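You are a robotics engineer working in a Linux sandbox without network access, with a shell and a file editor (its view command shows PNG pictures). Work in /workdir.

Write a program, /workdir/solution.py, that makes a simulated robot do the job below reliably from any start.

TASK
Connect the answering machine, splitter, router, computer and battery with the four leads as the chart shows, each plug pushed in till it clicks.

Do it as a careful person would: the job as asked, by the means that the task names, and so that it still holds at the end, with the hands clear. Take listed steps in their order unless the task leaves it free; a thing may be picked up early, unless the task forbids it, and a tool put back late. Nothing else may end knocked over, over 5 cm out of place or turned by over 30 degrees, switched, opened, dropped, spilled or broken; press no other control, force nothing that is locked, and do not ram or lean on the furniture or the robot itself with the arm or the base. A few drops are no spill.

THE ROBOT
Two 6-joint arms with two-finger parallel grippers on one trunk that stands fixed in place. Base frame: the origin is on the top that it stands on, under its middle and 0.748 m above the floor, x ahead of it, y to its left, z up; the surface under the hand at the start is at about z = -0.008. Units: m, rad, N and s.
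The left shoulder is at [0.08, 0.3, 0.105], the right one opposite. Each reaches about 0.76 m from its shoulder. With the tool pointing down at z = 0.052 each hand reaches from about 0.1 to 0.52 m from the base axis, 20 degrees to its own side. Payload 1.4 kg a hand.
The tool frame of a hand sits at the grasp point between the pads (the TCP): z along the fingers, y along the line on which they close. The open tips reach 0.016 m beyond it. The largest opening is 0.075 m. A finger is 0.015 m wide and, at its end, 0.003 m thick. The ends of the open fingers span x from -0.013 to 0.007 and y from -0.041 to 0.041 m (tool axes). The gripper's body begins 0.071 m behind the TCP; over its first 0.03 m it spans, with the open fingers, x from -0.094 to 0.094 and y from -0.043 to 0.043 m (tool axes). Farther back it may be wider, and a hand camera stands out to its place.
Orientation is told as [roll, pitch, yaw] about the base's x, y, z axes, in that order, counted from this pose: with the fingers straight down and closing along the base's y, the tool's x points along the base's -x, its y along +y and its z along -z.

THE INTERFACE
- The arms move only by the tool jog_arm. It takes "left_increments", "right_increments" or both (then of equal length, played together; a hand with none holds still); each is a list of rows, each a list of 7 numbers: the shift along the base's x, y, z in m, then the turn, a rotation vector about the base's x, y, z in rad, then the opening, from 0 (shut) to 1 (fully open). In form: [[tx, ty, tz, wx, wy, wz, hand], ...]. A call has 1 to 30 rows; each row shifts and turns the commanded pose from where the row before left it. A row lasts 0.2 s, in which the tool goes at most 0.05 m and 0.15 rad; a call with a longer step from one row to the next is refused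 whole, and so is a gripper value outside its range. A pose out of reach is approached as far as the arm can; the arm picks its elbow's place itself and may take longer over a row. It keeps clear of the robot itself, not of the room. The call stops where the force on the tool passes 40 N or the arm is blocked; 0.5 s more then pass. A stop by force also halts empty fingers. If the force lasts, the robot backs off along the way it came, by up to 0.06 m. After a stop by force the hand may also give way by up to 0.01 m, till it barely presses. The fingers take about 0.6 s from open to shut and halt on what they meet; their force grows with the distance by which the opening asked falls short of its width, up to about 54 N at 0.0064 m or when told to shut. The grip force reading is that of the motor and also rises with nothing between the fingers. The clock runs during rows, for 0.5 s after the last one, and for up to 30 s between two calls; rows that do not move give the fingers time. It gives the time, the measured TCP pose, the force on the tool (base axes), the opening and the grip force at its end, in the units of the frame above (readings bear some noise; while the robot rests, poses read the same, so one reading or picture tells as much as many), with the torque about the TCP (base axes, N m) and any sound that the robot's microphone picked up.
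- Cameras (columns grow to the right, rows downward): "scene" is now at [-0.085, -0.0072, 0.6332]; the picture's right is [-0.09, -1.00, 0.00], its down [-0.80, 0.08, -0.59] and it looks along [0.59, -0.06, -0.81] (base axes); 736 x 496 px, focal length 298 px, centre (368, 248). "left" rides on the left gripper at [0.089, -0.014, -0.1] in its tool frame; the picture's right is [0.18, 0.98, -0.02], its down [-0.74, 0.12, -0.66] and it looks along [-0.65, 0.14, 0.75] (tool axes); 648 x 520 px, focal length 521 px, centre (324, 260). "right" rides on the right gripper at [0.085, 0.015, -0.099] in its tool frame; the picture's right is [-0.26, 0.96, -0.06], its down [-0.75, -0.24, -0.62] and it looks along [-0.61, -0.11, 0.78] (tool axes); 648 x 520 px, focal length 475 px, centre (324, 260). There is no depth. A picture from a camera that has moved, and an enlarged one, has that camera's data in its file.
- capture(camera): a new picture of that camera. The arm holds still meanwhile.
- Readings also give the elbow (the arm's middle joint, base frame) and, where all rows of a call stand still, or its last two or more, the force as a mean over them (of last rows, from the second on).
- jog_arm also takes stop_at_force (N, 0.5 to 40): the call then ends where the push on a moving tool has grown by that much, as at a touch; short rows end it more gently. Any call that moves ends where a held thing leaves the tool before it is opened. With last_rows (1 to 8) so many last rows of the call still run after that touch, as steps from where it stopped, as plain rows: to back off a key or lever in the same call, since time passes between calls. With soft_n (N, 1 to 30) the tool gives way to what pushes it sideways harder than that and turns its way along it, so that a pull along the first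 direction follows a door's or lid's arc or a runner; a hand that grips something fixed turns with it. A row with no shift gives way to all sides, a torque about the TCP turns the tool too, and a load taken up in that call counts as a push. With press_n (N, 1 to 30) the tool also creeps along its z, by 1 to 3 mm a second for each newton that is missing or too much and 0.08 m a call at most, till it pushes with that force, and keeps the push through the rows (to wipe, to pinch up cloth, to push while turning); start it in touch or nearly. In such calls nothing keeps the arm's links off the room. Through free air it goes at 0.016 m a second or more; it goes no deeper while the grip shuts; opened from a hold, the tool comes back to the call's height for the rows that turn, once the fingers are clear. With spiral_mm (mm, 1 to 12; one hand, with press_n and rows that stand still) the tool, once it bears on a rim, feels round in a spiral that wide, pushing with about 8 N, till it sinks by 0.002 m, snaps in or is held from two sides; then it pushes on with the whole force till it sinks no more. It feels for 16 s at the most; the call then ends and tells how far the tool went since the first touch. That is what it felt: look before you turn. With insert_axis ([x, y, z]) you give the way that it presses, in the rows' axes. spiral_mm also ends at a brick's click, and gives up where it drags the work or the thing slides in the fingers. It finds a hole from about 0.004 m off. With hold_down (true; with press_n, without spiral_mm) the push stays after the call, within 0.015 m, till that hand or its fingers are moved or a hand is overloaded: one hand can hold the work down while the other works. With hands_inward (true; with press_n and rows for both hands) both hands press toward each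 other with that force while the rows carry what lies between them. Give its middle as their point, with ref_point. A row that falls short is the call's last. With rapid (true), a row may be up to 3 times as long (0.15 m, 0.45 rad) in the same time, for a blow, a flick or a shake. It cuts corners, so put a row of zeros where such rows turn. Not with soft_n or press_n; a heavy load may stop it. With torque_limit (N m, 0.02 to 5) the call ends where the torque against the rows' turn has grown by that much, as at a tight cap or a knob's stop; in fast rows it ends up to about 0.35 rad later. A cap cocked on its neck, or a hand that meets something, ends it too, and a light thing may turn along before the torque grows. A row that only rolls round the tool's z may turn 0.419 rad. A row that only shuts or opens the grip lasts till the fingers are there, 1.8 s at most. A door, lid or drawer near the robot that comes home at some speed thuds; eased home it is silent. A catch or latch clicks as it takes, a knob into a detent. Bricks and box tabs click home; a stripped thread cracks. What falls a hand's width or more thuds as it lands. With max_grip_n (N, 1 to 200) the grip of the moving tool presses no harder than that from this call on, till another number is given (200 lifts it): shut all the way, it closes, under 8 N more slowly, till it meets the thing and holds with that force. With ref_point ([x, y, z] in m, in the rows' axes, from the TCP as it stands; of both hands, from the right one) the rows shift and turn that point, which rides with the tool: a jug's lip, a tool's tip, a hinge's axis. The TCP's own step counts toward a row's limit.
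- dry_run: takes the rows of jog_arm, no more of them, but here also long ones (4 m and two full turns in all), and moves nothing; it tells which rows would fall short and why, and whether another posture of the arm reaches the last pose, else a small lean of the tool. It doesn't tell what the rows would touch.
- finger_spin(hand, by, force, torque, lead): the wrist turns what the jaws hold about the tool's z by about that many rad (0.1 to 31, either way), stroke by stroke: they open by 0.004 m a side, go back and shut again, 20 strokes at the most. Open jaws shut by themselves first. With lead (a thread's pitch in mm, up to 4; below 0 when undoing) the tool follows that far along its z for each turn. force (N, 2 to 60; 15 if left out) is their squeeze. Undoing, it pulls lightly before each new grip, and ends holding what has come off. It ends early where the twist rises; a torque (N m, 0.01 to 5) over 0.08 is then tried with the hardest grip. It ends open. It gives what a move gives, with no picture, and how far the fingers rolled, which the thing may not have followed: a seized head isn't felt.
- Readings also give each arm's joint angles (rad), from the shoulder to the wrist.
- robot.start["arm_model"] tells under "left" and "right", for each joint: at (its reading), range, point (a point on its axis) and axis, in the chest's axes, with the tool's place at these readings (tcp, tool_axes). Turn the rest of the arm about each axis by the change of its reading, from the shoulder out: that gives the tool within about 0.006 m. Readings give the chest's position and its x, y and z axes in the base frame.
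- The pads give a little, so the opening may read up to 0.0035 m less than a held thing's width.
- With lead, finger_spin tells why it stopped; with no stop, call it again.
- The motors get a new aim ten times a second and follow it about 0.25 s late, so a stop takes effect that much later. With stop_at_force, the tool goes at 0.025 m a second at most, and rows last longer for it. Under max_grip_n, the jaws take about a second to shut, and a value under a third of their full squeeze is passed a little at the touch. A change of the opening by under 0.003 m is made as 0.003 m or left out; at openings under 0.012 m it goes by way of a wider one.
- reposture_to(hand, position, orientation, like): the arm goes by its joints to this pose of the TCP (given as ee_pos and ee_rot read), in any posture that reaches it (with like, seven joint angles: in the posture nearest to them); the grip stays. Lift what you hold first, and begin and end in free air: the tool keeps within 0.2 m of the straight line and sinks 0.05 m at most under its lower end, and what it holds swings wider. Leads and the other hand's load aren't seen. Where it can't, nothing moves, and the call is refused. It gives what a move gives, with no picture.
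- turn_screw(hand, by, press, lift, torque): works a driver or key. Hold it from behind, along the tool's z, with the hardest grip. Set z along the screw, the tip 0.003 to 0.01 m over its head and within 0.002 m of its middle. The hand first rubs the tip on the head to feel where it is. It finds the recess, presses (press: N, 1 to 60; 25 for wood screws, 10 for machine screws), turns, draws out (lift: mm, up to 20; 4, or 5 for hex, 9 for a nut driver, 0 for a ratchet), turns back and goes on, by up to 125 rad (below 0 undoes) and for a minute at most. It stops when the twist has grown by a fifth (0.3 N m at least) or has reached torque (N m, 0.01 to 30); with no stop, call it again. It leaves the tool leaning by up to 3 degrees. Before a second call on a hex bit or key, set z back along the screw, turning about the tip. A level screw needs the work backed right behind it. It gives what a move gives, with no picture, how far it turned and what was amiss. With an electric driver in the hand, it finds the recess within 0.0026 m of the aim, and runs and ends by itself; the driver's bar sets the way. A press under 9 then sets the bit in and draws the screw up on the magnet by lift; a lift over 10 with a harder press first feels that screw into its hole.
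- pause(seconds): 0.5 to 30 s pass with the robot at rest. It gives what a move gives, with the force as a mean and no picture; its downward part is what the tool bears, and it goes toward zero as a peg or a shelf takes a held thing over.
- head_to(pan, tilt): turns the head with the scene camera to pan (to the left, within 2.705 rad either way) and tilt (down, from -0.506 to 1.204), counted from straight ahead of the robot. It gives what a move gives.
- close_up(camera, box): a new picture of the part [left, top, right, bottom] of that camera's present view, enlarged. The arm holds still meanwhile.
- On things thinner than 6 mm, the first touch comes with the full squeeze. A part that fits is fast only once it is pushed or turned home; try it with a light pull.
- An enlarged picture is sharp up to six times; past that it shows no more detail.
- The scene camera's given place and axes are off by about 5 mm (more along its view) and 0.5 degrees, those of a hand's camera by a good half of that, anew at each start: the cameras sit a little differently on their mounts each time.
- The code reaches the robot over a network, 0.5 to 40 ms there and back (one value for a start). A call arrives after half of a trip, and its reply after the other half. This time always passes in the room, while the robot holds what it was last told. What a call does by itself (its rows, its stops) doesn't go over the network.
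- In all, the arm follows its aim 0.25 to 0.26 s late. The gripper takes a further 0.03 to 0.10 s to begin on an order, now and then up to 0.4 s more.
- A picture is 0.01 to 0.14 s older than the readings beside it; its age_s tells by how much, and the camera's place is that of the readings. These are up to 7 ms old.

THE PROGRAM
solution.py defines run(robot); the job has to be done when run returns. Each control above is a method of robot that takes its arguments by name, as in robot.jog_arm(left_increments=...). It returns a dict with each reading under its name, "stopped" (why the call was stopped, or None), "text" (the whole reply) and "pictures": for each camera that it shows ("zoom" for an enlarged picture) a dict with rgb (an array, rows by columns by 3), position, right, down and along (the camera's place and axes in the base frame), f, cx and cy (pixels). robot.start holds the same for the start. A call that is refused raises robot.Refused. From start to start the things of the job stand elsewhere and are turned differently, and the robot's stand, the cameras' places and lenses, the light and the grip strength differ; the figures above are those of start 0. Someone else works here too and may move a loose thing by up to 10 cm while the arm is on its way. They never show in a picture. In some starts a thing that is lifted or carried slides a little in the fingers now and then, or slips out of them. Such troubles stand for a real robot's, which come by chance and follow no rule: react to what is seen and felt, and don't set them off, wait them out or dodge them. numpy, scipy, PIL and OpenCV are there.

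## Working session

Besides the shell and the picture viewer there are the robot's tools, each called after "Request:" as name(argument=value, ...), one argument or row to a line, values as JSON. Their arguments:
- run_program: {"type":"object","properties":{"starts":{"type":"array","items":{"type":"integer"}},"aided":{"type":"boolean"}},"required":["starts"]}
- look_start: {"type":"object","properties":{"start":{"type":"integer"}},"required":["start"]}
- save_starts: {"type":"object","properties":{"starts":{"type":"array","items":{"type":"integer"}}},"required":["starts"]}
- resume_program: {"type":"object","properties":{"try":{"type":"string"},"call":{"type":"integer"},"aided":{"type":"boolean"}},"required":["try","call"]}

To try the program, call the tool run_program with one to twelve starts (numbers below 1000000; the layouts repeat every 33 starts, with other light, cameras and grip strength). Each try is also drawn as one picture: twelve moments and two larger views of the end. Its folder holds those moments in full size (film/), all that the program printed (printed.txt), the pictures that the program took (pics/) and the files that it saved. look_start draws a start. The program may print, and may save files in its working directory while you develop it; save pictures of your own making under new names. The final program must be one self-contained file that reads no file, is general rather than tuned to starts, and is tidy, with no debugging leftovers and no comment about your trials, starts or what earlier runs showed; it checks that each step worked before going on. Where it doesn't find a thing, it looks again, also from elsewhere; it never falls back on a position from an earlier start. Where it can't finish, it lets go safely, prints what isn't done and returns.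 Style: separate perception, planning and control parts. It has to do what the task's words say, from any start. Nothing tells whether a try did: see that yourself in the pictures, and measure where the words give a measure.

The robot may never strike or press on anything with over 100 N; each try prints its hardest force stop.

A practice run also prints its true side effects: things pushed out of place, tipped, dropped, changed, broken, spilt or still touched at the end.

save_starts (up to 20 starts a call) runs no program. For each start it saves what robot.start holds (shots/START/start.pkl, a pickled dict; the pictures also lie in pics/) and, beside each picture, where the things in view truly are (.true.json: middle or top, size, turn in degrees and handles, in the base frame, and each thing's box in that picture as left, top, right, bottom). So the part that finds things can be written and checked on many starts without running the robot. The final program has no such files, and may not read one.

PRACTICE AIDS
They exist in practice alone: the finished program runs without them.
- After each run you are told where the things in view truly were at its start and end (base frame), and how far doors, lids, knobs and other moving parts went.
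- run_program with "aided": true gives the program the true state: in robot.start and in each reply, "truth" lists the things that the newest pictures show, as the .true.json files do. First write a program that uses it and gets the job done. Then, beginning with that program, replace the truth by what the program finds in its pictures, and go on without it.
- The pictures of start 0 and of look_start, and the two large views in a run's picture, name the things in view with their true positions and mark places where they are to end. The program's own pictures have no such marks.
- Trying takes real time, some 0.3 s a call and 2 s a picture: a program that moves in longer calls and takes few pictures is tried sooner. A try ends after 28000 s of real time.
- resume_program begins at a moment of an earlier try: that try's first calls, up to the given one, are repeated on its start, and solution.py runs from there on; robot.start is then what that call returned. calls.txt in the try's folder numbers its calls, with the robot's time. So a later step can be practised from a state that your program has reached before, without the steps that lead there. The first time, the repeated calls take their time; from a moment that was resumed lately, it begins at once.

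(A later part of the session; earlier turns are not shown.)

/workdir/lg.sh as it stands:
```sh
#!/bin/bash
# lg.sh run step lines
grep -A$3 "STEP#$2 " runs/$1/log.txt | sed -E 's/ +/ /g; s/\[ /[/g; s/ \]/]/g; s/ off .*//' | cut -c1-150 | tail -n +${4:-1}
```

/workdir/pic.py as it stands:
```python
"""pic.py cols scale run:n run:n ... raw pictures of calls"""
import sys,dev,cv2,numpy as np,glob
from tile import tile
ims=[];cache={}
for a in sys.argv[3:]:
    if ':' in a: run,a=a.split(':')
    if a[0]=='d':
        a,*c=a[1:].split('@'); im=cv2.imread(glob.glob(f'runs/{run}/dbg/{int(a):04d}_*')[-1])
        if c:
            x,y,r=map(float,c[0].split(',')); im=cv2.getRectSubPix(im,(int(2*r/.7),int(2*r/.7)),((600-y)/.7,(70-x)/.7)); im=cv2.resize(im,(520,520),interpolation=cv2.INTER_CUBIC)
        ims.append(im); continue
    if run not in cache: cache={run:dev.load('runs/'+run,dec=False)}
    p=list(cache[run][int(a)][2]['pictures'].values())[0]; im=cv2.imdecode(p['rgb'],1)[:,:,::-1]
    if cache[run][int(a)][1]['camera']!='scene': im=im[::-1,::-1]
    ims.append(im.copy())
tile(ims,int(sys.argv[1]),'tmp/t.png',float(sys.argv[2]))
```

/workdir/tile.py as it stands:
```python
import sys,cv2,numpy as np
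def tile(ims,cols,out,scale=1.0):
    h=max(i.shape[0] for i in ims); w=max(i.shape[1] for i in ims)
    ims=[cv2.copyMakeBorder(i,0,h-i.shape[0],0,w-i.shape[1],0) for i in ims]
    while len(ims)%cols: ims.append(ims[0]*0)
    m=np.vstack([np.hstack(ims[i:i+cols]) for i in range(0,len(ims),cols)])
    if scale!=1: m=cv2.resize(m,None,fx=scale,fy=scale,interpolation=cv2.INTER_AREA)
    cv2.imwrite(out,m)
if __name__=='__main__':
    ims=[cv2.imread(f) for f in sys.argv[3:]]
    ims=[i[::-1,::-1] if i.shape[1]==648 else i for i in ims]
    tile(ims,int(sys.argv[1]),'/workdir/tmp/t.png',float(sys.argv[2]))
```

View /workdir/tmp/t.png

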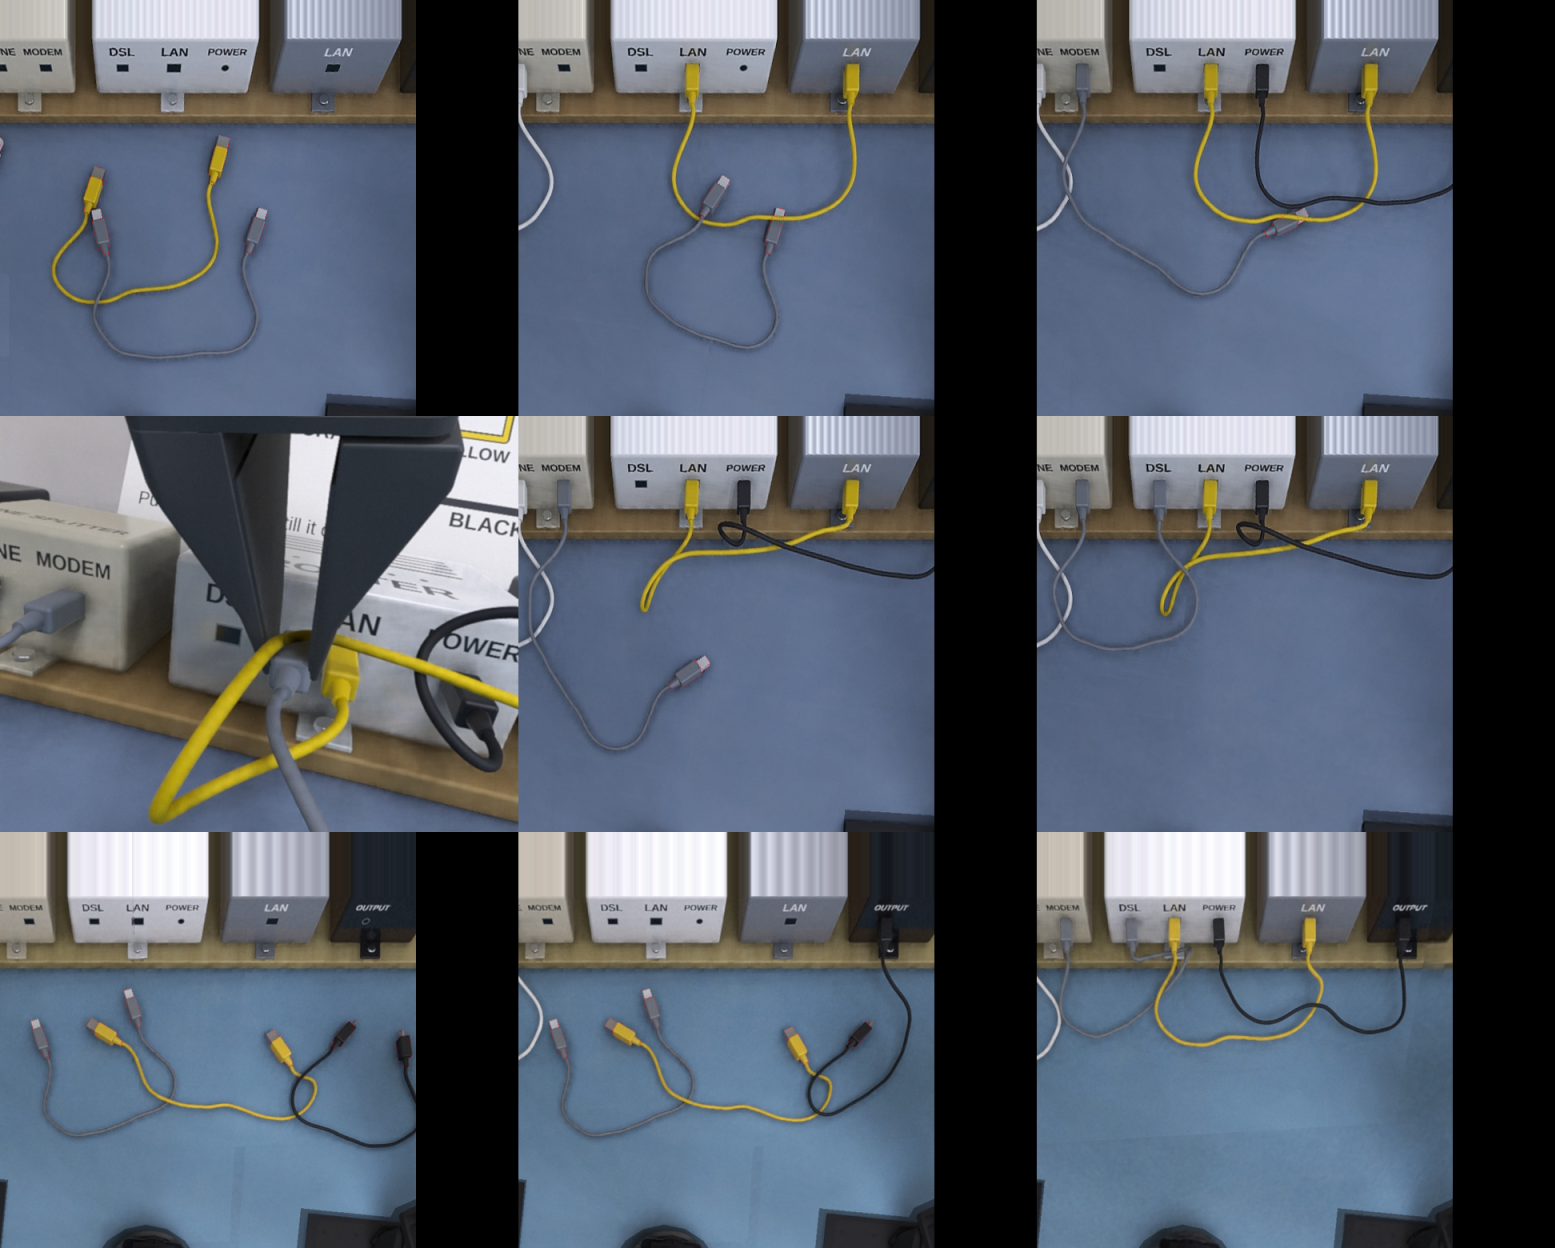

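```bash
cd /workdir && cat src/1_geometry.py src/5_kin.py; for r in 020_start17 021_start26 021_start27 019_start11; do grep -B1 " seen#" runs/$r/log.txt | grep "panel sup" | awk '$4<0.56' | cut -c1-100; done
```

```text
"""Connect five devices with four leads, as their wiring chart shows.

Parts: geometry, shapes of the things, perception, planning, control, and the job itself.
Poses are 4 x 4 matrices, twists are (shift, turn) 6-vectors; units are m, rad, N and s.
"""
import itertools
from collections import namedtuple
from functools import cached_property

import cv2
import numpy as np
from scipy import ndimage
from scipy.spatial import ConvexHull
from scipy.spatial.transform import Rotation

# ======================================================================================
# Geometry
# ======================================================================================

MM = 0.001
DEG = np.pi / 180


def frame(place=(0, 0, 0), turn=(0, 0, 0)):
    """The pose at a place, turned by a rotation vector or matrix."""
    pose = np.eye(4)
    turn = np.asarray(turn, float)
    pose[:3, :3] = turn if turn.ndim == 2 else cv2.Rodrigues(turn)[0]
    pose[:3, 3] = place
    return pose


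def inverse(pose):
    return frame(-pose[:3, :3].T @ pose[:3, 3], pose[:3, :3].T)


def transform(pose, points):
    return np.asarray(points) @ pose[:3, :3].T + pose[:3, 3]


def raised(pose, height):
    return frame((0, 0, height)) @ pose


def heading(pose):
    return np.arctan2(pose[1, 0], pose[0, 0])


def wrap(angle):
    return (angle + np.pi) % (2 * np.pi) - np.pi


def unit(vectors):
    return vectors / np.maximum(np.linalg.norm(vectors, axis=-1, keepdims=True), 1e-12)


def difference(goal, pose):
    """The shift and the turn on the spot that take a pose to a goal."""
    turn = Rotation.from_matrix(goal[:3, :3] @ pose[:3, :3].T).as_rotvec()
    return np.r_[goal[:3, 3] - pose[:3, 3], turn]


def stepped(pose, step):
    """The pose after a shift and a turn on the spot."""
    return frame(pose[:3, 3] + step[:3], frame(turn=step[3:])[:3, :3] @ pose[:3, :3])


def screw(twist):
    """The motion that a twist makes."""
    shift, turn = twist[:3], twist[3:]
    swing = np.cross(turn, shift)
    return frame(shift + swing / 2 + np.cross(turn, swing) / 6, turn)


def twists(pose, shifts=1.0, turns=1.0):
    """Six twists (columns): shifts along and turns about the axes of a pose, of given sizes."""
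    axes = pose[:3, :3]
    basis = np.block([[axes, np.cross(pose[:3, 3], axes.T).T], [np.zeros((3, 3)), axes]])
    return basis * np.r_[np.broadcast_to(shifts, 3), np.broadcast_to(turns, 3)]


def grid(*axes):
    return np.array(list(itertools.product(*axes)), float)


class Solid:
    """A convex body."""

    def __init__(self, corners):
        self.corners = np.asarray(corners, float)
        hull = ConvexHull(self.corners)
        self.faces = hull.equations
        self.planes = np.unique(hull.equations.round(6), axis=0)
        ridges = [(face, other, *np.delete(hull.simplices[face], k))
                  for face, others in enumerate(hull.neighbors)
                  for k, other in enumerate(others) if face < other]
        self.sides, self.ends = np.hsplit(np.array(ridges), 2)
        self.sharp = np.prod(self.faces[self.sides, :3], axis=1).sum(axis=1) < 0.5

    def lines(self, eye):
        """The outline and the sharp ridges that an eye sees, as pairs of points."""
        seen = (self.faces @ np.r_[eye, 1] > 0)[self.sides].sum(axis=1)
        return self.corners[self.ends[(seen == 1) | (seen == 2) & self.sharp]]

    def clearance(self, points):
        """How far points lie outside the body, at least."""
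        return (points @ self.planes[:, :3].T + self.planes[:, 3]).max(axis=-1)

    def hides(self, eye, points, margin=-0.1 * MM):
        """Which points the body, grown by a margin, hides from an eye."""
        rate = (points - eye) @ self.planes[:, :3].T + 1e-15
        crossing = (margin - self.planes @ np.r_[eye, 1]) / rate
        enter = np.where(rate < 0, crossing, 0).max(axis=1)
        leave = np.where(rate > 0, crossing, 1).min(axis=1)
        return enter < leave


def box(xs, ys, zs, radius=0.0):
    """A box with the given extents and rounded edges."""
    corners = grid(xs, ys, zs)
    if not radius:
        return Solid(corners)
    outward = np.sign(corners - corners.mean(axis=0))[:, None]
    octant = unit(np.array([p for p in grid(*[range(4)] * 3) if p.sum() == 3]))
    return Solid((corners[:, None] + radius * outward * (octant - 1)).reshape(-1, 3))


def circle(count=16):
    angles = np.arange(count) * 2 * np.pi / count
    return np.c_[np.cos(angles), np.sin(angles)]


BALL = unit(grid(*[(-1, 0, 1)] * 3))


def cone(xs, radii):
    """A round body along x."""
    return Solid([(x, *(radius * p)) for x, radius in zip(xs, radii) for p in circle()])


class Shape:
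    """A thing to look for: convex bodies, and printed loops with the dark side on their left."""

    def __init__(self, solids, loops=()):
        self.solids = list(solids)
        marks = [np.stack([loop, np.roll(loop, -1, axis=0)], axis=1) for loop in loops]
        self.marks = np.concatenate(marks + [np.zeros((0, 2, 3))])
        normals = [unit(np.cross(mark[:, 0], mark[:, 1]).sum(axis=0)) for mark in marks]
        self.normals = np.repeat(normals, list(map(len, marks)), axis=0).reshape(-1, 3)

    def hides(self, eye, points, margin=-0.1 * MM):
        hidden = np.zeros(len(points), bool)
        for solid in self.solids:
            hidden |= solid.hides(eye, points, margin)
        return hidden

    def clearance(self, points):
        return np.min([solid.clearance(points) for solid in self.solids], axis=0)

    def edges(self, eye, spacing):
        """Points on the edges, that angle apart: places, directions, and which are printed."""
        marks = self.marks[np.abs((unit(self.marks[:, 0] - eye) * self.normals).sum(axis=1)) > 0.25]
        lines = np.concatenate([marks] + [solid.lines(eye) for solid in self.solids])
        rays = unit(lines - eye)
        span = np.linalg.norm(rays[:, 1] - rays[:, 0], axis=1) + 1e-12
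        total = np.cumsum(span)
        at = np.arange(spacing / 2, total[-1], spacing)
        line = np.searchsorted(total, at)
        along = lines[line, 1] - lines[line, 0]
        points = lines[line, 1] - along * ((total[line] - at) / span[line])[:, None]
        return points, unit(along), line < len(marks)


# ======================================================================================
# Planning: the arms' reach
# ======================================================================================

HANDS = {"left": 1, "right": -1}
JOINTS = [0, 1, 3, 4, 5, 6]
FINGERS_DOWN = np.diag([-1.0, 1.0, -1.0])
FULL_OPENING = 0.075
STIFFNESS = np.array([80.0, 80.0, 80.0, 10.0, 10.0, 10.0])


def tool_pose(place, lean=0.0, yaw=0.0, roll=0.0):
    """The tool at a place, its fingers swung forward from straight down by `lean`."""
    return frame(place, Rotation.from_euler("xyz", (roll, -lean, yaw)).as_matrix() @ FINGERS_DOWN)


def attitude(tool):
    """The lean, yaw and roll of a tool's pose."""
    roll, pitch, yaw = Rotation.from_matrix(tool[:3, :3] @ FINGERS_DOWN).as_euler("xyz")
    return np.array([-pitch, yaw, roll])


class Chain:
    """An arm's kinematics, from the model that the robot gives of itself."""

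    def __init__(self, start, hand):
        model = start["arm_model"][hand]
        chest = frame(start["chest position"], np.transpose(start["chest axes"]))
        self.rest = np.array(model["at"])[JOINTS]
        self.low, self.high = np.array(model["range"])[JOINTS].T
        self.points = transform(chest, np.array(model["point"])[JOINTS])
        self.axes = unit(np.array(model["axis"])[JOINTS] @ chest[:3, :3].T)
        turn = Rotation.from_matrix(np.transpose(model["tool_axes"])).as_matrix()
        self.tool = chest @ frame(model["tcp"], turn)

    def forward(self, angles):
        """The tool's pose, and a point on each joint's axis with that axis."""
        motion, points, axes = np.eye(4), [], []
        for point, axis, angle in zip(self.points, self.axes, angles - self.rest):
            points.append(transform(motion, point))
            axes.append(motion[:3, :3] @ axis)
            turn = cv2.Rodrigues(axis * angle)[0]
            motion = motion @ frame(point - turn @ point, turn)
        return motion @ self.tool, np.array(points), np.array(axes)

    def solve(self, pose, angles=None, margin=0.0):
        """Joint angles, a margin inside their ranges, that put the tool at a pose; or None."""
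        if angles is None:
            offset = pose[:3, 3] - self.points[0]
            swing = np.arctan2(offset[1], offset[0])
            angles = self.rest.copy()
            angles[0] = swing * np.sign(self.axes[0, 2])
            angles[5] = wrap(heading(pose) + np.pi - swing) * np.sign(self.axes[5, 2])
        weights = np.array([1, 1, 1, 0.2, 0.2, 0.2])
        for _ in range(20):
            tool, points, axes = self.forward(angles)
            miss = difference(pose, tool) * weights
            if np.linalg.norm(miss) < 0.02 * MM:
                return angles
            rate = np.c_[np.cross(axes, tool[:3, 3] - points), axes] * weights
            step = np.linalg.solve(rate @ rate.T + 1e-5 * np.eye(6), rate @ miss)
            angles = np.clip(angles + step * min(1, 0.5 / np.abs(step).max()),
                             self.low + margin, self.high - margin)
        return None

    def straining(self, angles, point, force):
        """Where to aim the tool for the springy joints to push with a force at a point of it."""
        tool, points, axes = self.forward(angles)
        torques = np.cross(axes, transform(tool, point) - points) @ force
        return self.forward(angles + torques / STIFFNESS)[0]

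    def bodies(self, angles):
        """The corners of convex bodies that hold the arm."""
        tool, (foot, shoulder, elbow, wrist, knuckle, _), axes = self.forward(angles)
        forearm = elbow + 0.06 * unit(np.cross(wrist - elbow, axes[2]))
        palm, tip, camera = transform(tool, [(-0.044, 0, -0.09), (0, 0, 0), (0.095, 0, -0.11)])
        limbs = [(foot, shoulder, 0.05), (shoulder, elbow, 0.045), (elbow, forearm, 0.068),
                 (forearm, wrist, 0.05), (wrist, knuckle, 0.06), (knuckle, palm, 0.075),
                 (palm, tip, 0.04), (palm, camera, 0.035)]
        return [np.r_[a + radius * BALL, b + radius * BALL] for a, b, radius in limbs]


class Calibration:
    """A Kalman filter on where a hand truly is, for what its motors read.

    Its state: offsets of the six joints, a shift of the arm's foot, a shift of the tool, and a
    twist of slack that is forgotten as the hand moves on.
    """

    SIZES = np.r_[np.array([1.2, 1.2, 1.0, 3.0, 3.0, 3.0]) * DEG, [8 * MM] * 3, [2 * MM] * 3,
                  [0.8 * MM] * 3, [0.45 * DEG] * 3]
    SLACK = np.arange(18) >= 12

    def __init__(self, chain):
        self.chain = chain
        self.state = np.zeros(len(self.SIZES))
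        self.covariance = np.diag(self.SIZES ** 2)
        # The joints' offsets turn the hand far more than they shift it.
        rate = self.rate(chain.rest)[:3]
        shared = self.covariance @ rate.T
        self.covariance -= shared @ np.linalg.solve(rate @ shared + 1e-4 * np.eye(3), shared.T)

    def error(self, angles, state=None):
        """The true tool's pose in the frame of the tool as read."""
        state = self.state if state is None else state
        true = frame(state[6:9]) @ self.chain.forward(angles + state[:6])[0]
        return inverse(self.chain.forward(angles)[0]) @ true @ frame(state[9:12] + state[12:15],
                                                                     state[15:])

    def rate(self, angles):
        back = inverse(self.error(angles))
        return np.transpose([difference(back @ self.error(angles, self.state + step), np.eye(4))
                             for step in 1e-5 * np.eye(len(self.state))]) / 1e-5

    def spread(self, angles):
        """Twists in the tool's frame, one standard deviation long, by which it may be off."""
        rate = self.rate(angles)
        return np.linalg.cholesky(rate @ self.covariance @ rate.T)

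    def moved(self, step):
        kept = 0.93 * np.exp(-np.linalg.norm(step[:3]) / 0.08 - np.linalg.norm(step[3:]) / 0.6)
        keep = np.where(self.SLACK, kept, 1.0)
        self.state = self.state * keep
        self.covariance = (self.covariance * np.outer(keep, keep)
                           + np.diag((1 - keep ** 2) * self.SIZES ** 2))

    def observe(self, angles, offset, information):
        """Take in that the tool was seen at an offset, in units of its spread."""
        gain = np.linalg.solve(self.spread(angles), self.rate(angles) @ self.covariance).T
        self.state = self.state + gain @ offset
        learnt = np.eye(6) - np.linalg.inv(np.eye(6) + information)
        self.covariance = self.covariance - gain @ learnt @ gain.T


  fit#15 panel sup 0.47 n 813 off [-0.  -0.   0.   0.2 -0.   0. ]
  fit#15 panel sup 0.49 n 749 off [-0.1  0.   0.2  0.6  0.   0.2]
  fit#308 panel sup 0.47 n 750 off [-0.1 -0.   0.1  0.7 -0.1  0.2]
  fit#315 panel sup 0.47 n 752 off [-0.1  0.   0.1  0.3 -0.4  0.1]
  fit#200 panel sup 0.52 n 757 off [-0.   0.   0.  -0.1 -0.  -0.1]
  fit#273 panel sup 0.50 n 752 off [-0.   0.   0.  -0.2 -0.1 -0.2]
  fit#355 panel sup 0.50 n 754 off [-0.   0.   0.1 -0.3 -0.  -0.2]
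  fit#432 panel sup 0.51 n 751 off [-0.   0.   0.  -0.2 -0.1 -0.2]
  fit#509 panel sup 0.49 n 751 off [ 0.   0.1  0.  -0.3 -0.3 -0.2]
```

```bash
cd /workdir && grep -E " seen#" runs/019_start11/log.txt | sed -n '3,9p;26,31p'; grep -E " seen#" runs/021_start27/log.txt | sed -n '5,12p';  grep -E " seen#" runs/022_start1039/log.txt | sed -n '1,6p'; python3 pic.py 3 0.8 019_start11:d147@-90,-100,150 $(ls runs/019_start11/dbg | grep top | sed -n '4p' | cut -c1-4 | sed 's/^/d/')@-50,-30,100 $(ls runs/019_start11/dbg | grep top | tail -1 | cut -c1-4 | sed 's/^/d/')@-90,-100,200; ./lg.sh 022_start1039 199 8
```

```text
 seen#147 w:1.43:-0.07 w:1.43:-0.18 b:1.40:-1.60 y:1.39:-0.58 b:1.32:-1.51 y:1.24:-0.64
 seen#190 w:1.43:-0.06 w:1.42:-0.16 b:1.40:-1.61 b:1.31:-1.50 y:1.13:-0.66
 seen#197 w:1.43:-0.06 w:1.42:-0.16 b:1.40:-1.61 b:1.31:-1.50 y:1.17:-0.67
 seen#205 w:1.43:-0.06 w:1.42:-0.16 b:1.40:-1.61 b:1.31:-1.50 y:1.17:-0.67
 seen#213 w:1.43:-0.06 w:1.42:-0.16 b:1.40:-1.61 b:1.31:-1.50 y:1.17:-0.67
 seen#221 w:1.43:-0.06 w:1.42:-0.16 b:1.40:-1.61 b:1.31:-1.50 y:1.17:-0.67
 seen#263 w:1.39:-0.07 b:1.38:-1.60 b:1.31:-1.49 y:1.18:-0.67
 seen#514 y:1.16:-0.68
 seen#522 y:1.16:-0.68
 seen#530 y:1.17:-0.64
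 seen#590 
 seen#205 y:1.42:-0.73 y:1.40:-0.67 b:1.29:-1.61 b:1.27:-1.61
 seen#250 y:1.42:-0.67 b:1.34:-1.60 b:1.27:-1.59
 seen#313 b:1.27:-1.62 b:1.17:-1.62
 seen#319 b:1.27:-1.49 b:1.19:-1.51
 seen#326 b:1.28:-1.58 b:1.19:-1.51
 seen#333 b:1.28:-1.58 b:1.19:-1.51
 seen#340 b:1.28:-1.58 b:1.21:-1.54
 seen#381 b:1.35:-1.59
 seen#14 w:1.44:0.01 w:1.44:-0.02 y:1.41:-0.60 g:1.38:-0.73 g:1.36:-0.55 b:1.33:-1.46 y:1.07:-0.64 w:1.06:-0.06
 seen#20 w:1.44:0.01 w:1.44:-0.02 y:1.41:-0.60 g:1.38:-0.73 g:1.36:-0.55 b:1.35:-1.47 y:1.07:-0.64 w:1.06:-0.06
 seen#27 w:1.44:0.01 w:1.44:-0.02 y:1.41:-0.60 g:1.38:-0.73 g:1.36:-0.55 b:1.35:-1.47 b:1.33:-1.38 y:1.07:-0.64 w:1.06:-0.06
 seen#36 w:1.44:0.01 w:1.44:-0.02 y:1.41:-0.60 g:1.38:-0.73 g:1.36:-0.55 b:1.35:-1.47 b:1.33:-1.38 y:1.07:-0.64 w:1.06:-0.06
 seen#45 w:1.44:0.01 w:1.44:-0.02 y:1.43:-0.67 y:1.41:-0.60 g:1.38:-0.73 g:1.36:-0.55 b:1.35:-1.47 b:1.33:-1.38 w:1.06:-0.06
 seen#101 w:1.45:0.05 w:1.44:-0.01 y:1.43:-0.67 y:1.40:-0.59 b:1.37:-1.47 g:1.33:-0.72 b:1.33:-1.38
STEP#199 cpu 25 ('left', 'white', 'PHONE', '[-228.3 183.6 6.1] [2.2 -0.4 -65.4]', 'grip', [0.5, 0.0])
 #201 204.7 l d[20.3 -327.3 -24.8] [-61.5 301.1 106.9] [-0.1 -23.1 -28.4] F [-0.8 1.1 -0.8] op 45.1 
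 #202 205.4 l d[0. 0. 0.] [-61.5 301.1 106.9] [-0.1 -23.1 -28.4] F [-0.7 1.9 -0.2] op 45.1 
 fit#203 grip sup 0.77 n 218
 fit#204 panel sup 0.89 n 640
Trying again, as the left camera does not find the devices.
 #205 210.1 l d[-13.1 332.3 13.8] [-102.2 627.5 127.4] [-0.1 -17.4 11.6] F [-0.2 -0.4 -1.] op 45.1 
 fit#206 panel sup 0.72 n 920
 seen#212 y:1.43:-0.67 y:1.41:-0.59 w:1.41:0.04 b:1.37:-1.49 b:1.33:-1.38
```

View /workdir/tmp/t.png

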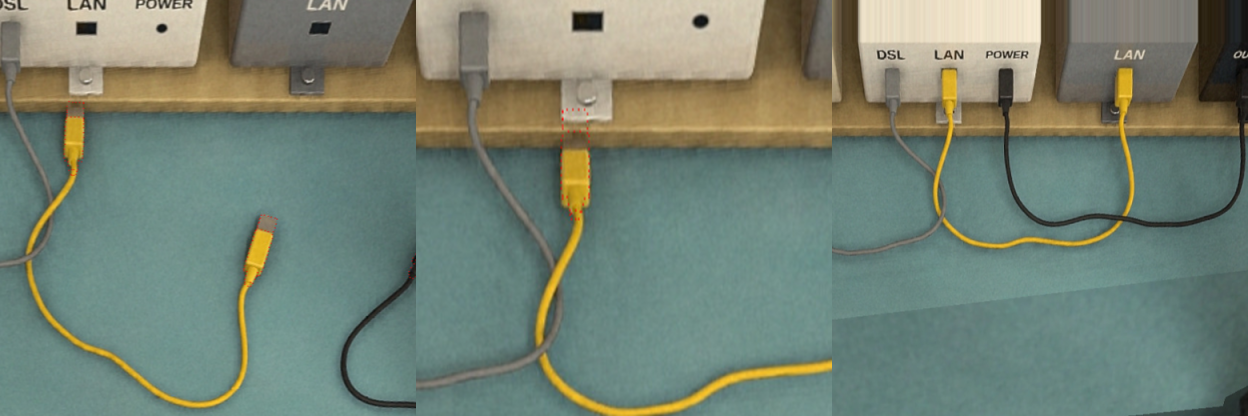

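```bash
cd /workdir && cp -r src tmp/src_022 && cat tmp/det.py && cat src/2_shapes.py src/3_fit.py
```

```text
import sys; sys.path.insert(0,'/workdir')
from sol import *; import pickle,time,viz,collections
np.set_printoptions(precision=2,suppress=True,linewidth=200)
D=pickle.load(open('tmp/mos.pkl','rb')); res=collections.defaultdict(list)
for s,(sc,F,zs,T) in D.items():
    v=View.of(sc); S=Survey([v]+[View.of(z) for z in zs],inverse(F),((-.42,.07),(-.6,.6)),.0007)
    B=inverse(v.stated@F)
    window = [int(0.09 / S.pixel)] * 2; br=S.tones[...,0]
    light = (cv2.blur(np.float32(S.bare * (br - S.table_tone[0])), window) / (cv2.blur(np.float32(S.bare), window) + 0.1))
    row=[]
    for l in CHART:
        tr=[B@frame(t['centre'],(0,0,(t['yaw']+90)*DEG))@frame((.013,0,0)) for t in T if t['name'].startswith(l) and 'plug' in t['name']]
        for p in S.loose_plugs(l):
            ok=min([np.linalg.norm((g-p.pose)[:2,3]) for g in tr]+[1])<.012
            if ok:
                top,nose=[transform(p.pose,x) for x in top_faces(CHART[l][0].kind)]
                a,b,c=np.median(S.at(br,top)),np.median(S.at(br,nose)),np.median(S.at(light,top))
                res[l].append((p.quality,a,a-c,a-b,a-c-S.table_tone[0],2*a-b-c))
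for l,a in res.items(): print(l,len(a),'q raw comp nose table sum'); print(np.percentile(a,[0,3,50,97,100],axis=0))
# ======================================================================================
# Shapes of the things
# ======================================================================================
# Panel frame: origin on the table under the middle of the devices' fronts, x into the
# sockets, z up.  Plug frame: origin where nose and body meet, x along the nose, z up.

Device = namedtuple("Device", "middle width depth top shade vents")
Socket = namedtuple("Socket", "device label y kind")
Kind = namedtuple("Kind", "length nose hole round")

BOARD = ((-0.022, 0.134), (-0.3714, 0.3714), (0.0005, 0.012))
DEVICES = {
    "answering machine": Device(0.276, 0.140, 0.115, 0.078, 0.25, None),
    "splitter": Device(0.1355, 0.0952, 0.070, 0.078, 0.9, None),
    "router": Device(-0.0121, 0.1554, 0.115, 0.078, 1.0, (0.058, 0.00985, 0.056)),
    "computer": Device(-0.1677, 0.1102, 0.110, 0.078, 0.55, (0.0553, 0.00945, 0.0397)),
    "battery": Device(-0.2961, 0.0996, 0.120, 0.0868, 0.15, None),
}
PHONE = Kind(0.011, (0.0096, 0.0064), (0.0110, 0.0077), False)
NETWORK = Kind(0.011, (0.0117, 0.0079), (0.0131, 0.0090), False)
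POWER = Kind(0.009, (0.0055, 0.0055), (0.0065, 0.0065), True)
SOCKET_FRONT, SOCKET_HEIGHT, SOCKET_RIM = -0.0007, 0.046, 0.0009
CHART = {
    "white": (Socket("answering machine", "LINE", 0.2560, PHONE),
              Socket("splitter", "PHONE", 0.1578, PHONE)),
    "grey": (Socket("splitter", "MODEM", 0.1136, PHONE),
             Socket("router", "DSL", 0.0380, PHONE)),
    "yellow": (Socket("router", "LAN", -0.0121, NETWORK),
               Socket("computer", "LAN", -0.1676, NETWORK)),
    "black": (Socket("router", "POWER", -0.0622, POWER),
              Socket("battery", "OUTPUT", -0.2760, POWER)),
}
SOCKETS = [socket for pair in CHART.values() for socket in pair]

# The labels' letters: advance and pen strokes (x, y, x, y, ...) in hundredths of an em.
LETTERS = {
    "A": (72, (10, 6, 36, 63, 63, 6), (20, 23, 52, 23)),
    "D": (72, (14, 6, 14, 63, 35, 63, 54, 55, 61, 35, 54, 14, 35, 6, 14, 6)),
    "E": (67, (54, 63, 14, 63, 14, 6, 56, 6), (14, 35, 51, 35)),
    "H": (72, (14, 6, 14, 63), (58, 6, 58, 63), (14, 35, 58, 35)),
    "I": (28, (14, 6, 14, 63)),
    "L": (61, (14, 63, 14, 6, 51, 6)),
    "M": (83, (13, 6, 13, 63, 19, 63, 42, 6, 64, 63, 70, 63, 70, 6)),
    "N": (72, (13, 6, 13, 63, 17, 63, 55, 6, 59, 6, 59, 63)),
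    "O": (78, (39, 5, 19, 13, 11, 35, 19, 56, 39, 64, 59, 56, 66, 35, 59, 13, 39, 5)),
    "P": (67, (14, 6, 14, 63, 40, 63, 52, 59, 56, 47, 52, 35, 40, 30, 14, 30)),
    "R": (72, (14, 6, 14, 63, 43, 63, 55, 59, 59, 48, 54, 36, 43, 32, 14, 32), (43, 32, 60, 6)),
    "S": (67, (53, 53, 47, 62, 33, 64, 19, 61, 13, 50, 19, 41, 47, 30, 55, 20, 49, 8, 33, 5,
               18, 8, 10, 17)),
    "T": (61, (8, 63, 53, 63), (31, 63, 31, 6)),
    "U": (72, (13, 63, 13, 25, 19, 10, 36, 5, 52, 10, 59, 25, 59, 63)),
    "W": (94, (8, 63, 25, 6, 47, 63, 69, 6, 86, 63)),
}
LABEL_RISE, LABEL_EM, LABEL_WIDTH = 0.0177, 0.0128, 0.036
SQUARE = np.array([(-1, -1), (1, -1), (1, 1), (-1, 1)], float)


def label_loops(text):
    """The outlines of a label about its middle (right, up), with the ink on their left."""
    ink, cursor = np.zeros((100, 100 * len(text)), np.uint8), 10
    for letter in text:
        advance, *strokes = LETTERS[letter]
        cv2.polylines(ink, [np.reshape(s, (-1, 2)) + (cursor, 15) for s in strokes], False, 1)
        cursor += advance
    ink = cv2.dilate(ink, np.ones((11, 15), np.uint8))
    left, low, width, height = cv2.boundingRect(ink)
    middle = (left + (width - 1) / 2, low + (height - 1) / 2)
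    scale = min(LABEL_EM / 100, LABEL_WIDTH / (width - 1))
    outlines, _ = cv2.findContours(ink, cv2.RETR_LIST, cv2.CHAIN_APPROX_NONE)
    return [(cv2.approxPolyDP(o, 1.0, True)[::-1, 0] - middle) * scale for o in outlines]


def mouth(socket):
    """The socket's mouth in the panel frame; a plug that is home has this pose."""
    return frame((SOCKET_FRONT, socket.y, SOCKET_HEIGHT))


def on_front(socket, loops):
    return [transform(mouth(socket), loop @ [(0, -1, 0), (0, 0, 1)]) for loop in loops]


def hole_loops(socket):
    """The hole and, on a dark device, its light rim."""
    form = circle() if socket.kind.round else SQUARE
    half = np.array(socket.kind.hole) / 2
    loops = [form * half]
    if DEVICES[socket.device].shade < 0.4:
        loops.append(form[::-1] * (half + SOCKET_RIM))
    return on_front(socket, loops)


def socket_loops(socket):
    """The hole and its label."""
    way = 1 if DEVICES[socket.device].shade > 0.7 else -1
    label = [loop[::way] + (0, LABEL_RISE) for loop in label_loops(socket.label)]
    return hole_loops(socket) + on_front(socket, label)


def device_box(device, radius=0.0):
    sides = (device.middle - device.width / 2, device.middle + device.width / 2)
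    return box((0, device.depth), sides, (0.0125, device.top), radius)


def panel_shape():
    solids = [box(*BOARD, 0.002)]
    loops = [loop for socket in SOCKETS for loop in socket_loops(socket)]
    for device in DEVICES.values():
        tab = (device.middle - 0.012, device.middle + 0.012)
        solids += [device_box(device, 0.0028), box((-0.0183, 0.004), tab, (0.012, 0.0147), 0.0005)]
        if device.vents:
            first, pitch, reach = device.vents
            loops += [np.c_[SQUARE * (0.002, reach) + (first + k * pitch, device.middle),
                            [device.top] * 4] for k in range(5)]
    return Shape(solids, loops)


PLUG_LENGTH, PLUG_WIDTH, PLUG_HEIGHT, BOOT_LENGTH = 0.026, 0.013, 0.012, 0.010
PLUG_MIDDLE = frame((-PLUG_LENGTH / 2, 0, 0))


def apart(plug, other):
    """The distance between two plugs' middles."""
    return np.linalg.norm(((plug - other) @ PLUG_MIDDLE)[:3, 3])


def lying(x, y, yaw):
    return frame((x, y, PLUG_HEIGHT / 2), (0, 0, yaw))


def tilt(plug):
    """A plug's roll about its own axis, and its pitch."""
    return np.arctan2(plug[2, 1], plug[2, 2]), -np.arcsin(np.clip(plug[2, 0], -1, 1))


def tilted(plug, roll, pitch):
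    """A plug with the same middle and heading, but with this roll and pitch."""
    turn = Rotation.from_euler("xyz", (roll, pitch, heading(plug))).as_matrix()
    return frame((plug @ PLUG_MIDDLE)[:3, 3], turn) @ inverse(PLUG_MIDDLE)


def level(plug):
    return tilted(plug, 0.0, 0.0)


def plug_shape(kind):
    both = np.array([-0.5, 0.5])
    body = box((-PLUG_LENGTH, 0), both * PLUG_WIDTH, both * PLUG_HEIGHT, 0.002)
    boot = cone((-PLUG_LENGTH - BOOT_LENGTH, MM - PLUG_LENGTH), (0.0028, 0.0042))
    if kind.round:
        nose = cone((0, kind.length), [kind.nose[0] / 2] * 2)
    else:
        nose = box((0, kind.length), both * kind.nose[0], both * kind.nose[1])
    return Shape([body, nose, boot])


def gripper_shape(opening):
    """The fingers and the gripper's body, in the tool frame."""
    # Each wedge is given by its two ends: z, least and most x, inner and outer y, in mm.
    wedges = (((13.6, -6.0, 5.3, -0.2, 2.7), (-60, -79.8, 3.9, 2.5, 16.8)),
              ((-2.2, -14.6, 5.0, 3.0, 4.0), (-60, -57.8, 4.4, 6.0, 27.9)))
    solids = [Solid([(x * MM, side * (opening / 2 + y * MM), end[0] * MM)
                     for end in wedge for x in end[1:3] for y in end[3:]])
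              for side in (1, -1) for wedge in wedges]
    for solid in solids:
        solid.sharp[:] = False
    return Shape(solids + [box((-0.094, 0.007), (-0.066, 0.066), (-0.11, -0.056))])


def plugs_in(sockets):
    """The bodies of plugs that are home in some sockets."""
    body = grid((-PLUG_LENGTH, 0), (-0.5, 0.5), (-0.5, 0.5)) * (1, PLUG_WIDTH, PLUG_HEIGHT)
    return Shape(Solid(transform(mouth(socket), body)) for socket in sockets)


PANEL = panel_shape()
PLUGS = {lead: plug_shape(pair[0].kind) for lead, pair in CHART.items()}


# ======================================================================================
# Perception: fitting shapes to pictures
# ======================================================================================

DIRECTIONS = 16
Outline = namedtuple("Outline", "pixels normals printed flow")
Fit = namedtuple("Fit", "pose offset information support count score")


def best_fit(fits):
    return max(fits, key=lambda fit: fit.score)


class View:
    """A picture with its camera (x right, y down, z along)."""

    def __init__(self, rgb, focal, centre, stated):
        self.rgb, self.focal, self.centre, self.stated = rgb, focal, centre, stated
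        self.size = np.array(rgb.shape[1::-1])
        self.lens = np.c_[np.eye(3, 2) * focal, [*centre, 1]]

    @classmethod
    def of(cls, picture):
        left, _, right = np.linalg.svd(np.c_[picture["right"], picture["down"], picture["along"]])
        return cls(np.asarray(picture["rgb"], np.float32), picture["f"],
                   np.array([picture["cx"], picture["cy"]]) - 0.5,
                   frame(picture["position"], left @ right))

    def around(self, pixel, reach):
        left, top = np.clip(pixel - reach, 0, self.size - 2 * reach).astype(int)
        return View(self.rgb[top:top + 2 * reach, left:left + 2 * reach], self.focal,
                    self.centre - (left, top), self.stated)

    def project(self, points):
        return self.centre + self.focal * points[..., :2] / np.maximum(points[..., 2:], 1e-4)

    def rays(self, pixels):
        return np.c_[(pixels - self.centre) / self.focal, np.ones(len(pixels))]

    def shows(self, pixels, border=3):
        return np.all((pixels >= border) & (pixels <= self.size - 1 - border), axis=-1)

    @staticmethod
    def sample(image, pixels):
        return cv2.remap(image, pixels.astype(np.float32), None, cv2.INTER_LINEAR,
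                         borderMode=cv2.BORDER_REPLICATE)

    @cached_property
    def channels(self):
        """Brightness and two opponent colours."""
        mix = np.float32([[0.33, 0.45, 0.22], [0.45, 0.0, -0.45], [-0.22, 0.44, -0.22]])
        return cv2.GaussianBlur(self.rgb @ mix.T, (0, 0), 0.9)

    @cached_property
    def slopes(self):
        return [cv2.Scharr(self.channels, -1, *d, scale=1 / 32) for d in ((1, 0), (0, 1))]

    @cached_property
    def faintest(self):
        """The least slope that counts as an edge, well above the picture's grain."""
        return max(1.0, 3.2 * np.median(np.hypot(*self.slopes)[::4, ::4, 0]))

    @cached_property
    def edge_distances(self):
        """Distance to the next edge, by the direction it brightens in; then either way round."""
        strongest = np.hypot(*self.slopes).argmax(axis=2)[..., None]
        dx, dy = (np.take_along_axis(slope, strongest, 2)[..., 0] for slope in self.slopes)
        edges = cv2.Canny(np.int16(dx * 64), np.int16(dy * 64), 64 * self.faintest,
                          110 * self.faintest, L2gradient=True)
        rows, columns = np.nonzero(edges)
        angles = np.arctan2(dy[rows, columns], dx[rows, columns])
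        maps = []
        for k in range(DIRECTIONS):
            alike = np.abs(wrap(angles - k * 2 * np.pi / DIRECTIONS)) < 22 * DEG
            free = np.ones(edges.shape, np.uint8)
            free[rows[alike], columns[alike]] = 0
            maps.append(np.uint8(np.minimum(cv2.distanceTransform(free, cv2.DIST_L2, 3), 63) * 4))
        maps = np.array(maps)
        return np.concatenate([maps, np.minimum(maps, np.roll(maps, DIRECTIONS // 2, axis=0))])


class Matcher:
    """Finds a shape's pose in a camera's frame, near a guess.

    The columns of `spread` are twists, one standard deviation long, by which the guess may be
    off.  `covers` lists what may stand in the way, as (shape, pose, margin).
    """

    def __init__(self, view, shape, guess, spread, covers=(), spacing=3.0):
        self.view, self.shape, self.guess, self.spread = view, shape, guess, spread
        self.covers, self.spacing = covers, spacing

    def pose(self, offset):
        return screw(self.spread @ offset) @ self.guess

    def outline(self, offset):
        """The edges in sight, and how their pixels flow as the offset changes."""
        view, pose = self.view, self.pose(offset)
        eye = inverse(pose)[:3, 3]
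        local, along, printed = self.shape.edges(eye, self.spacing / view.focal)
        points = transform(pose, local)
        seen = np.flatnonzero(view.shows(view.project(points)))
        seen = seen[~self.shape.hides(eye, local[seen])]
        for shape, where, margin in self.covers:
            back = inverse(where)
            seen = seen[~shape.hides(back[:3, 3], transform(back, points[seen]), margin)]
        points, along = points[seen], along[seen] @ pose[:3, :3].T
        pixels = view.project(points)
        ahead = unit(view.project(points + 1e-5 * along) - pixels)
        motion = self.spread[:3].T + np.cross(self.spread[3:].T, points[:, None])
        flow = (view.project(points[:, None] + 1e-3 * motion) - pixels[:, None]) / 1e-3
        return Outline(pixels, ahead[:, ::-1] * (-1, 1), printed[seen], flow)

    def agreement(self, outline, steps, tolerance):
        """For each step from the outline's offset, how well each of its points meets an edge."""
        pixels = np.tensordot(np.float32(steps), np.float32(outline.flow), (1, 1))
        pixels += np.float32(outline.pixels + 0.5)
        inside = np.clip(pixels, 0, np.float32(self.view.size - 1), out=pixels).astype(np.int16)
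        angles = np.arctan2(outline.normals[:, 1], outline.normals[:, 0])
        layer = np.rint(angles * DIRECTIONS / (2 * np.pi)).astype(int) % DIRECTIONS
        layer += DIRECTIONS * ~outline.printed
        worth = np.float32(np.exp(-0.5 * (np.arange(256) / 4 / tolerance) ** 2))
        return worth[self.view.edge_distances[layer, inside[..., 1], inside[..., 0]]]

    def search(self, outline, count):
        """Promising offsets, from a swarm that gathers where the edges agree."""
        outline = Outline(*(part[::len(part) // 300 + 1] for part in outline))
        metric = np.einsum("nik,njk->ij", outline.flow, outline.flow) / len(outline.flow)
        sizes, modes = np.linalg.eigh(metric)
        sizes = np.sqrt(np.maximum(sizes, 1e-9))
        random = np.random.default_rng(0)
        tolerance = np.clip(sizes[-1] / 3, 2.0, 9.0)
        number = int(np.clip(20 * np.prod(1 + 1.5 * sizes / tolerance), 300, 6000))
        swarm = random.normal(size=(number, len(sizes))) * 1.3
        while True:
            worth = self.agreement(outline, swarm, tolerance).mean(axis=1)
            swarm = swarm[np.argsort(0.004 * (swarm ** 2).sum(axis=1) - worth)]
            leaders = []
            while len(swarm) and len(leaders) < 10:
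                leaders.append(swarm[0])
                distances = np.linalg.norm((swarm - swarm[0]) @ modes * sizes, axis=1)
                swarm = swarm[distances > 1.5 * tolerance + 1]
            if tolerance < 1.8:
                return leaders[:count]
            stir = random.normal(size=(100, len(sizes))) * np.minimum(0.6 * tolerance / sizes, 0.7)
            stir[0] = 0
            swarm = (np.array(leaders)[:, None] + stir @ modes.T).reshape(-1, len(sizes))
            tolerance *= 0.75

    def gaps(self, outline, reach):
        """How far along each normal the likeliest edge lies, and whether there is one."""
        view = self.view
        steps = np.arange(-reach - 0.5, reach + 0.6, 0.5)
        pixels = outline.pixels[:, None] + steps[:, None] * outline.normals[:, None]
        across = sum(view.sample(slope, pixels) * outline.normals[:, k, None, None]
                     for k, slope in enumerate(view.slopes))
        slope = np.where(outline.printed[:, None], across[..., 0], np.linalg.norm(across, axis=2))
        before, middle, after = slope[:, :-2], slope[:, 1:-1], slope[:, 2:]
        peak = (middle >= before) & (middle > after) & (middle > view.faintest)
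        worth = peak * np.sqrt(np.abs(middle)) * np.exp(-(steps[1:-1] / reach) ** 2)
        best = np.arange(len(slope)), worth.argmax(axis=1)
        bend = np.maximum(2 * middle[best] - before[best] - after[best], 1e-6)
        between = np.clip(0.25 * (after[best] - before[best]) / bend, -0.25, 0.25)
        return steps[1:-1][best[1]] + between, peak[best]

    def settle(self, offset):
        """Pull the outline onto the picture's edges."""
        information = np.zeros((len(offset), len(offset)))
        for reach in (5, 3, 2, 2):
            outline = self.outline(offset)
            if len(outline.pixels) < 10:
                return Fit(self.pose(offset), offset, information, 0.0, 0, -1.0)
            rate = np.einsum("nik,nk->ni", outline.flow, outline.normals)
            step = np.zeros(len(offset))
            for _ in range(3):
                moved = outline._replace(pixels=outline.pixels + step @ outline.flow)
                gap, found = self.gaps(moved, reach)
                weight = found / (1 + (gap / (0.35 * reach)) ** 2) * self.spacing / 4
                information = rate.T @ (rate * weight[:, None])
                step += np.linalg.solve(information + np.eye(len(offset)),
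                                        rate.T @ (weight * gap) - offset - step)
            offset = offset + step
        support = float(self.agreement(outline, step[None], 1.5).mean())
        return Fit(self.pose(offset), offset, information, support, len(outline.pixels),
                   support - 0.004 * offset @ offset)

    def best(self, tries=3):
        origin = np.zeros(self.spread.shape[1])
        outline = self.outline(origin)
        starts = self.search(outline, tries) if len(outline.pixels) >= 10 else [origin]
        return best_fit(map(self.settle, starts))
```

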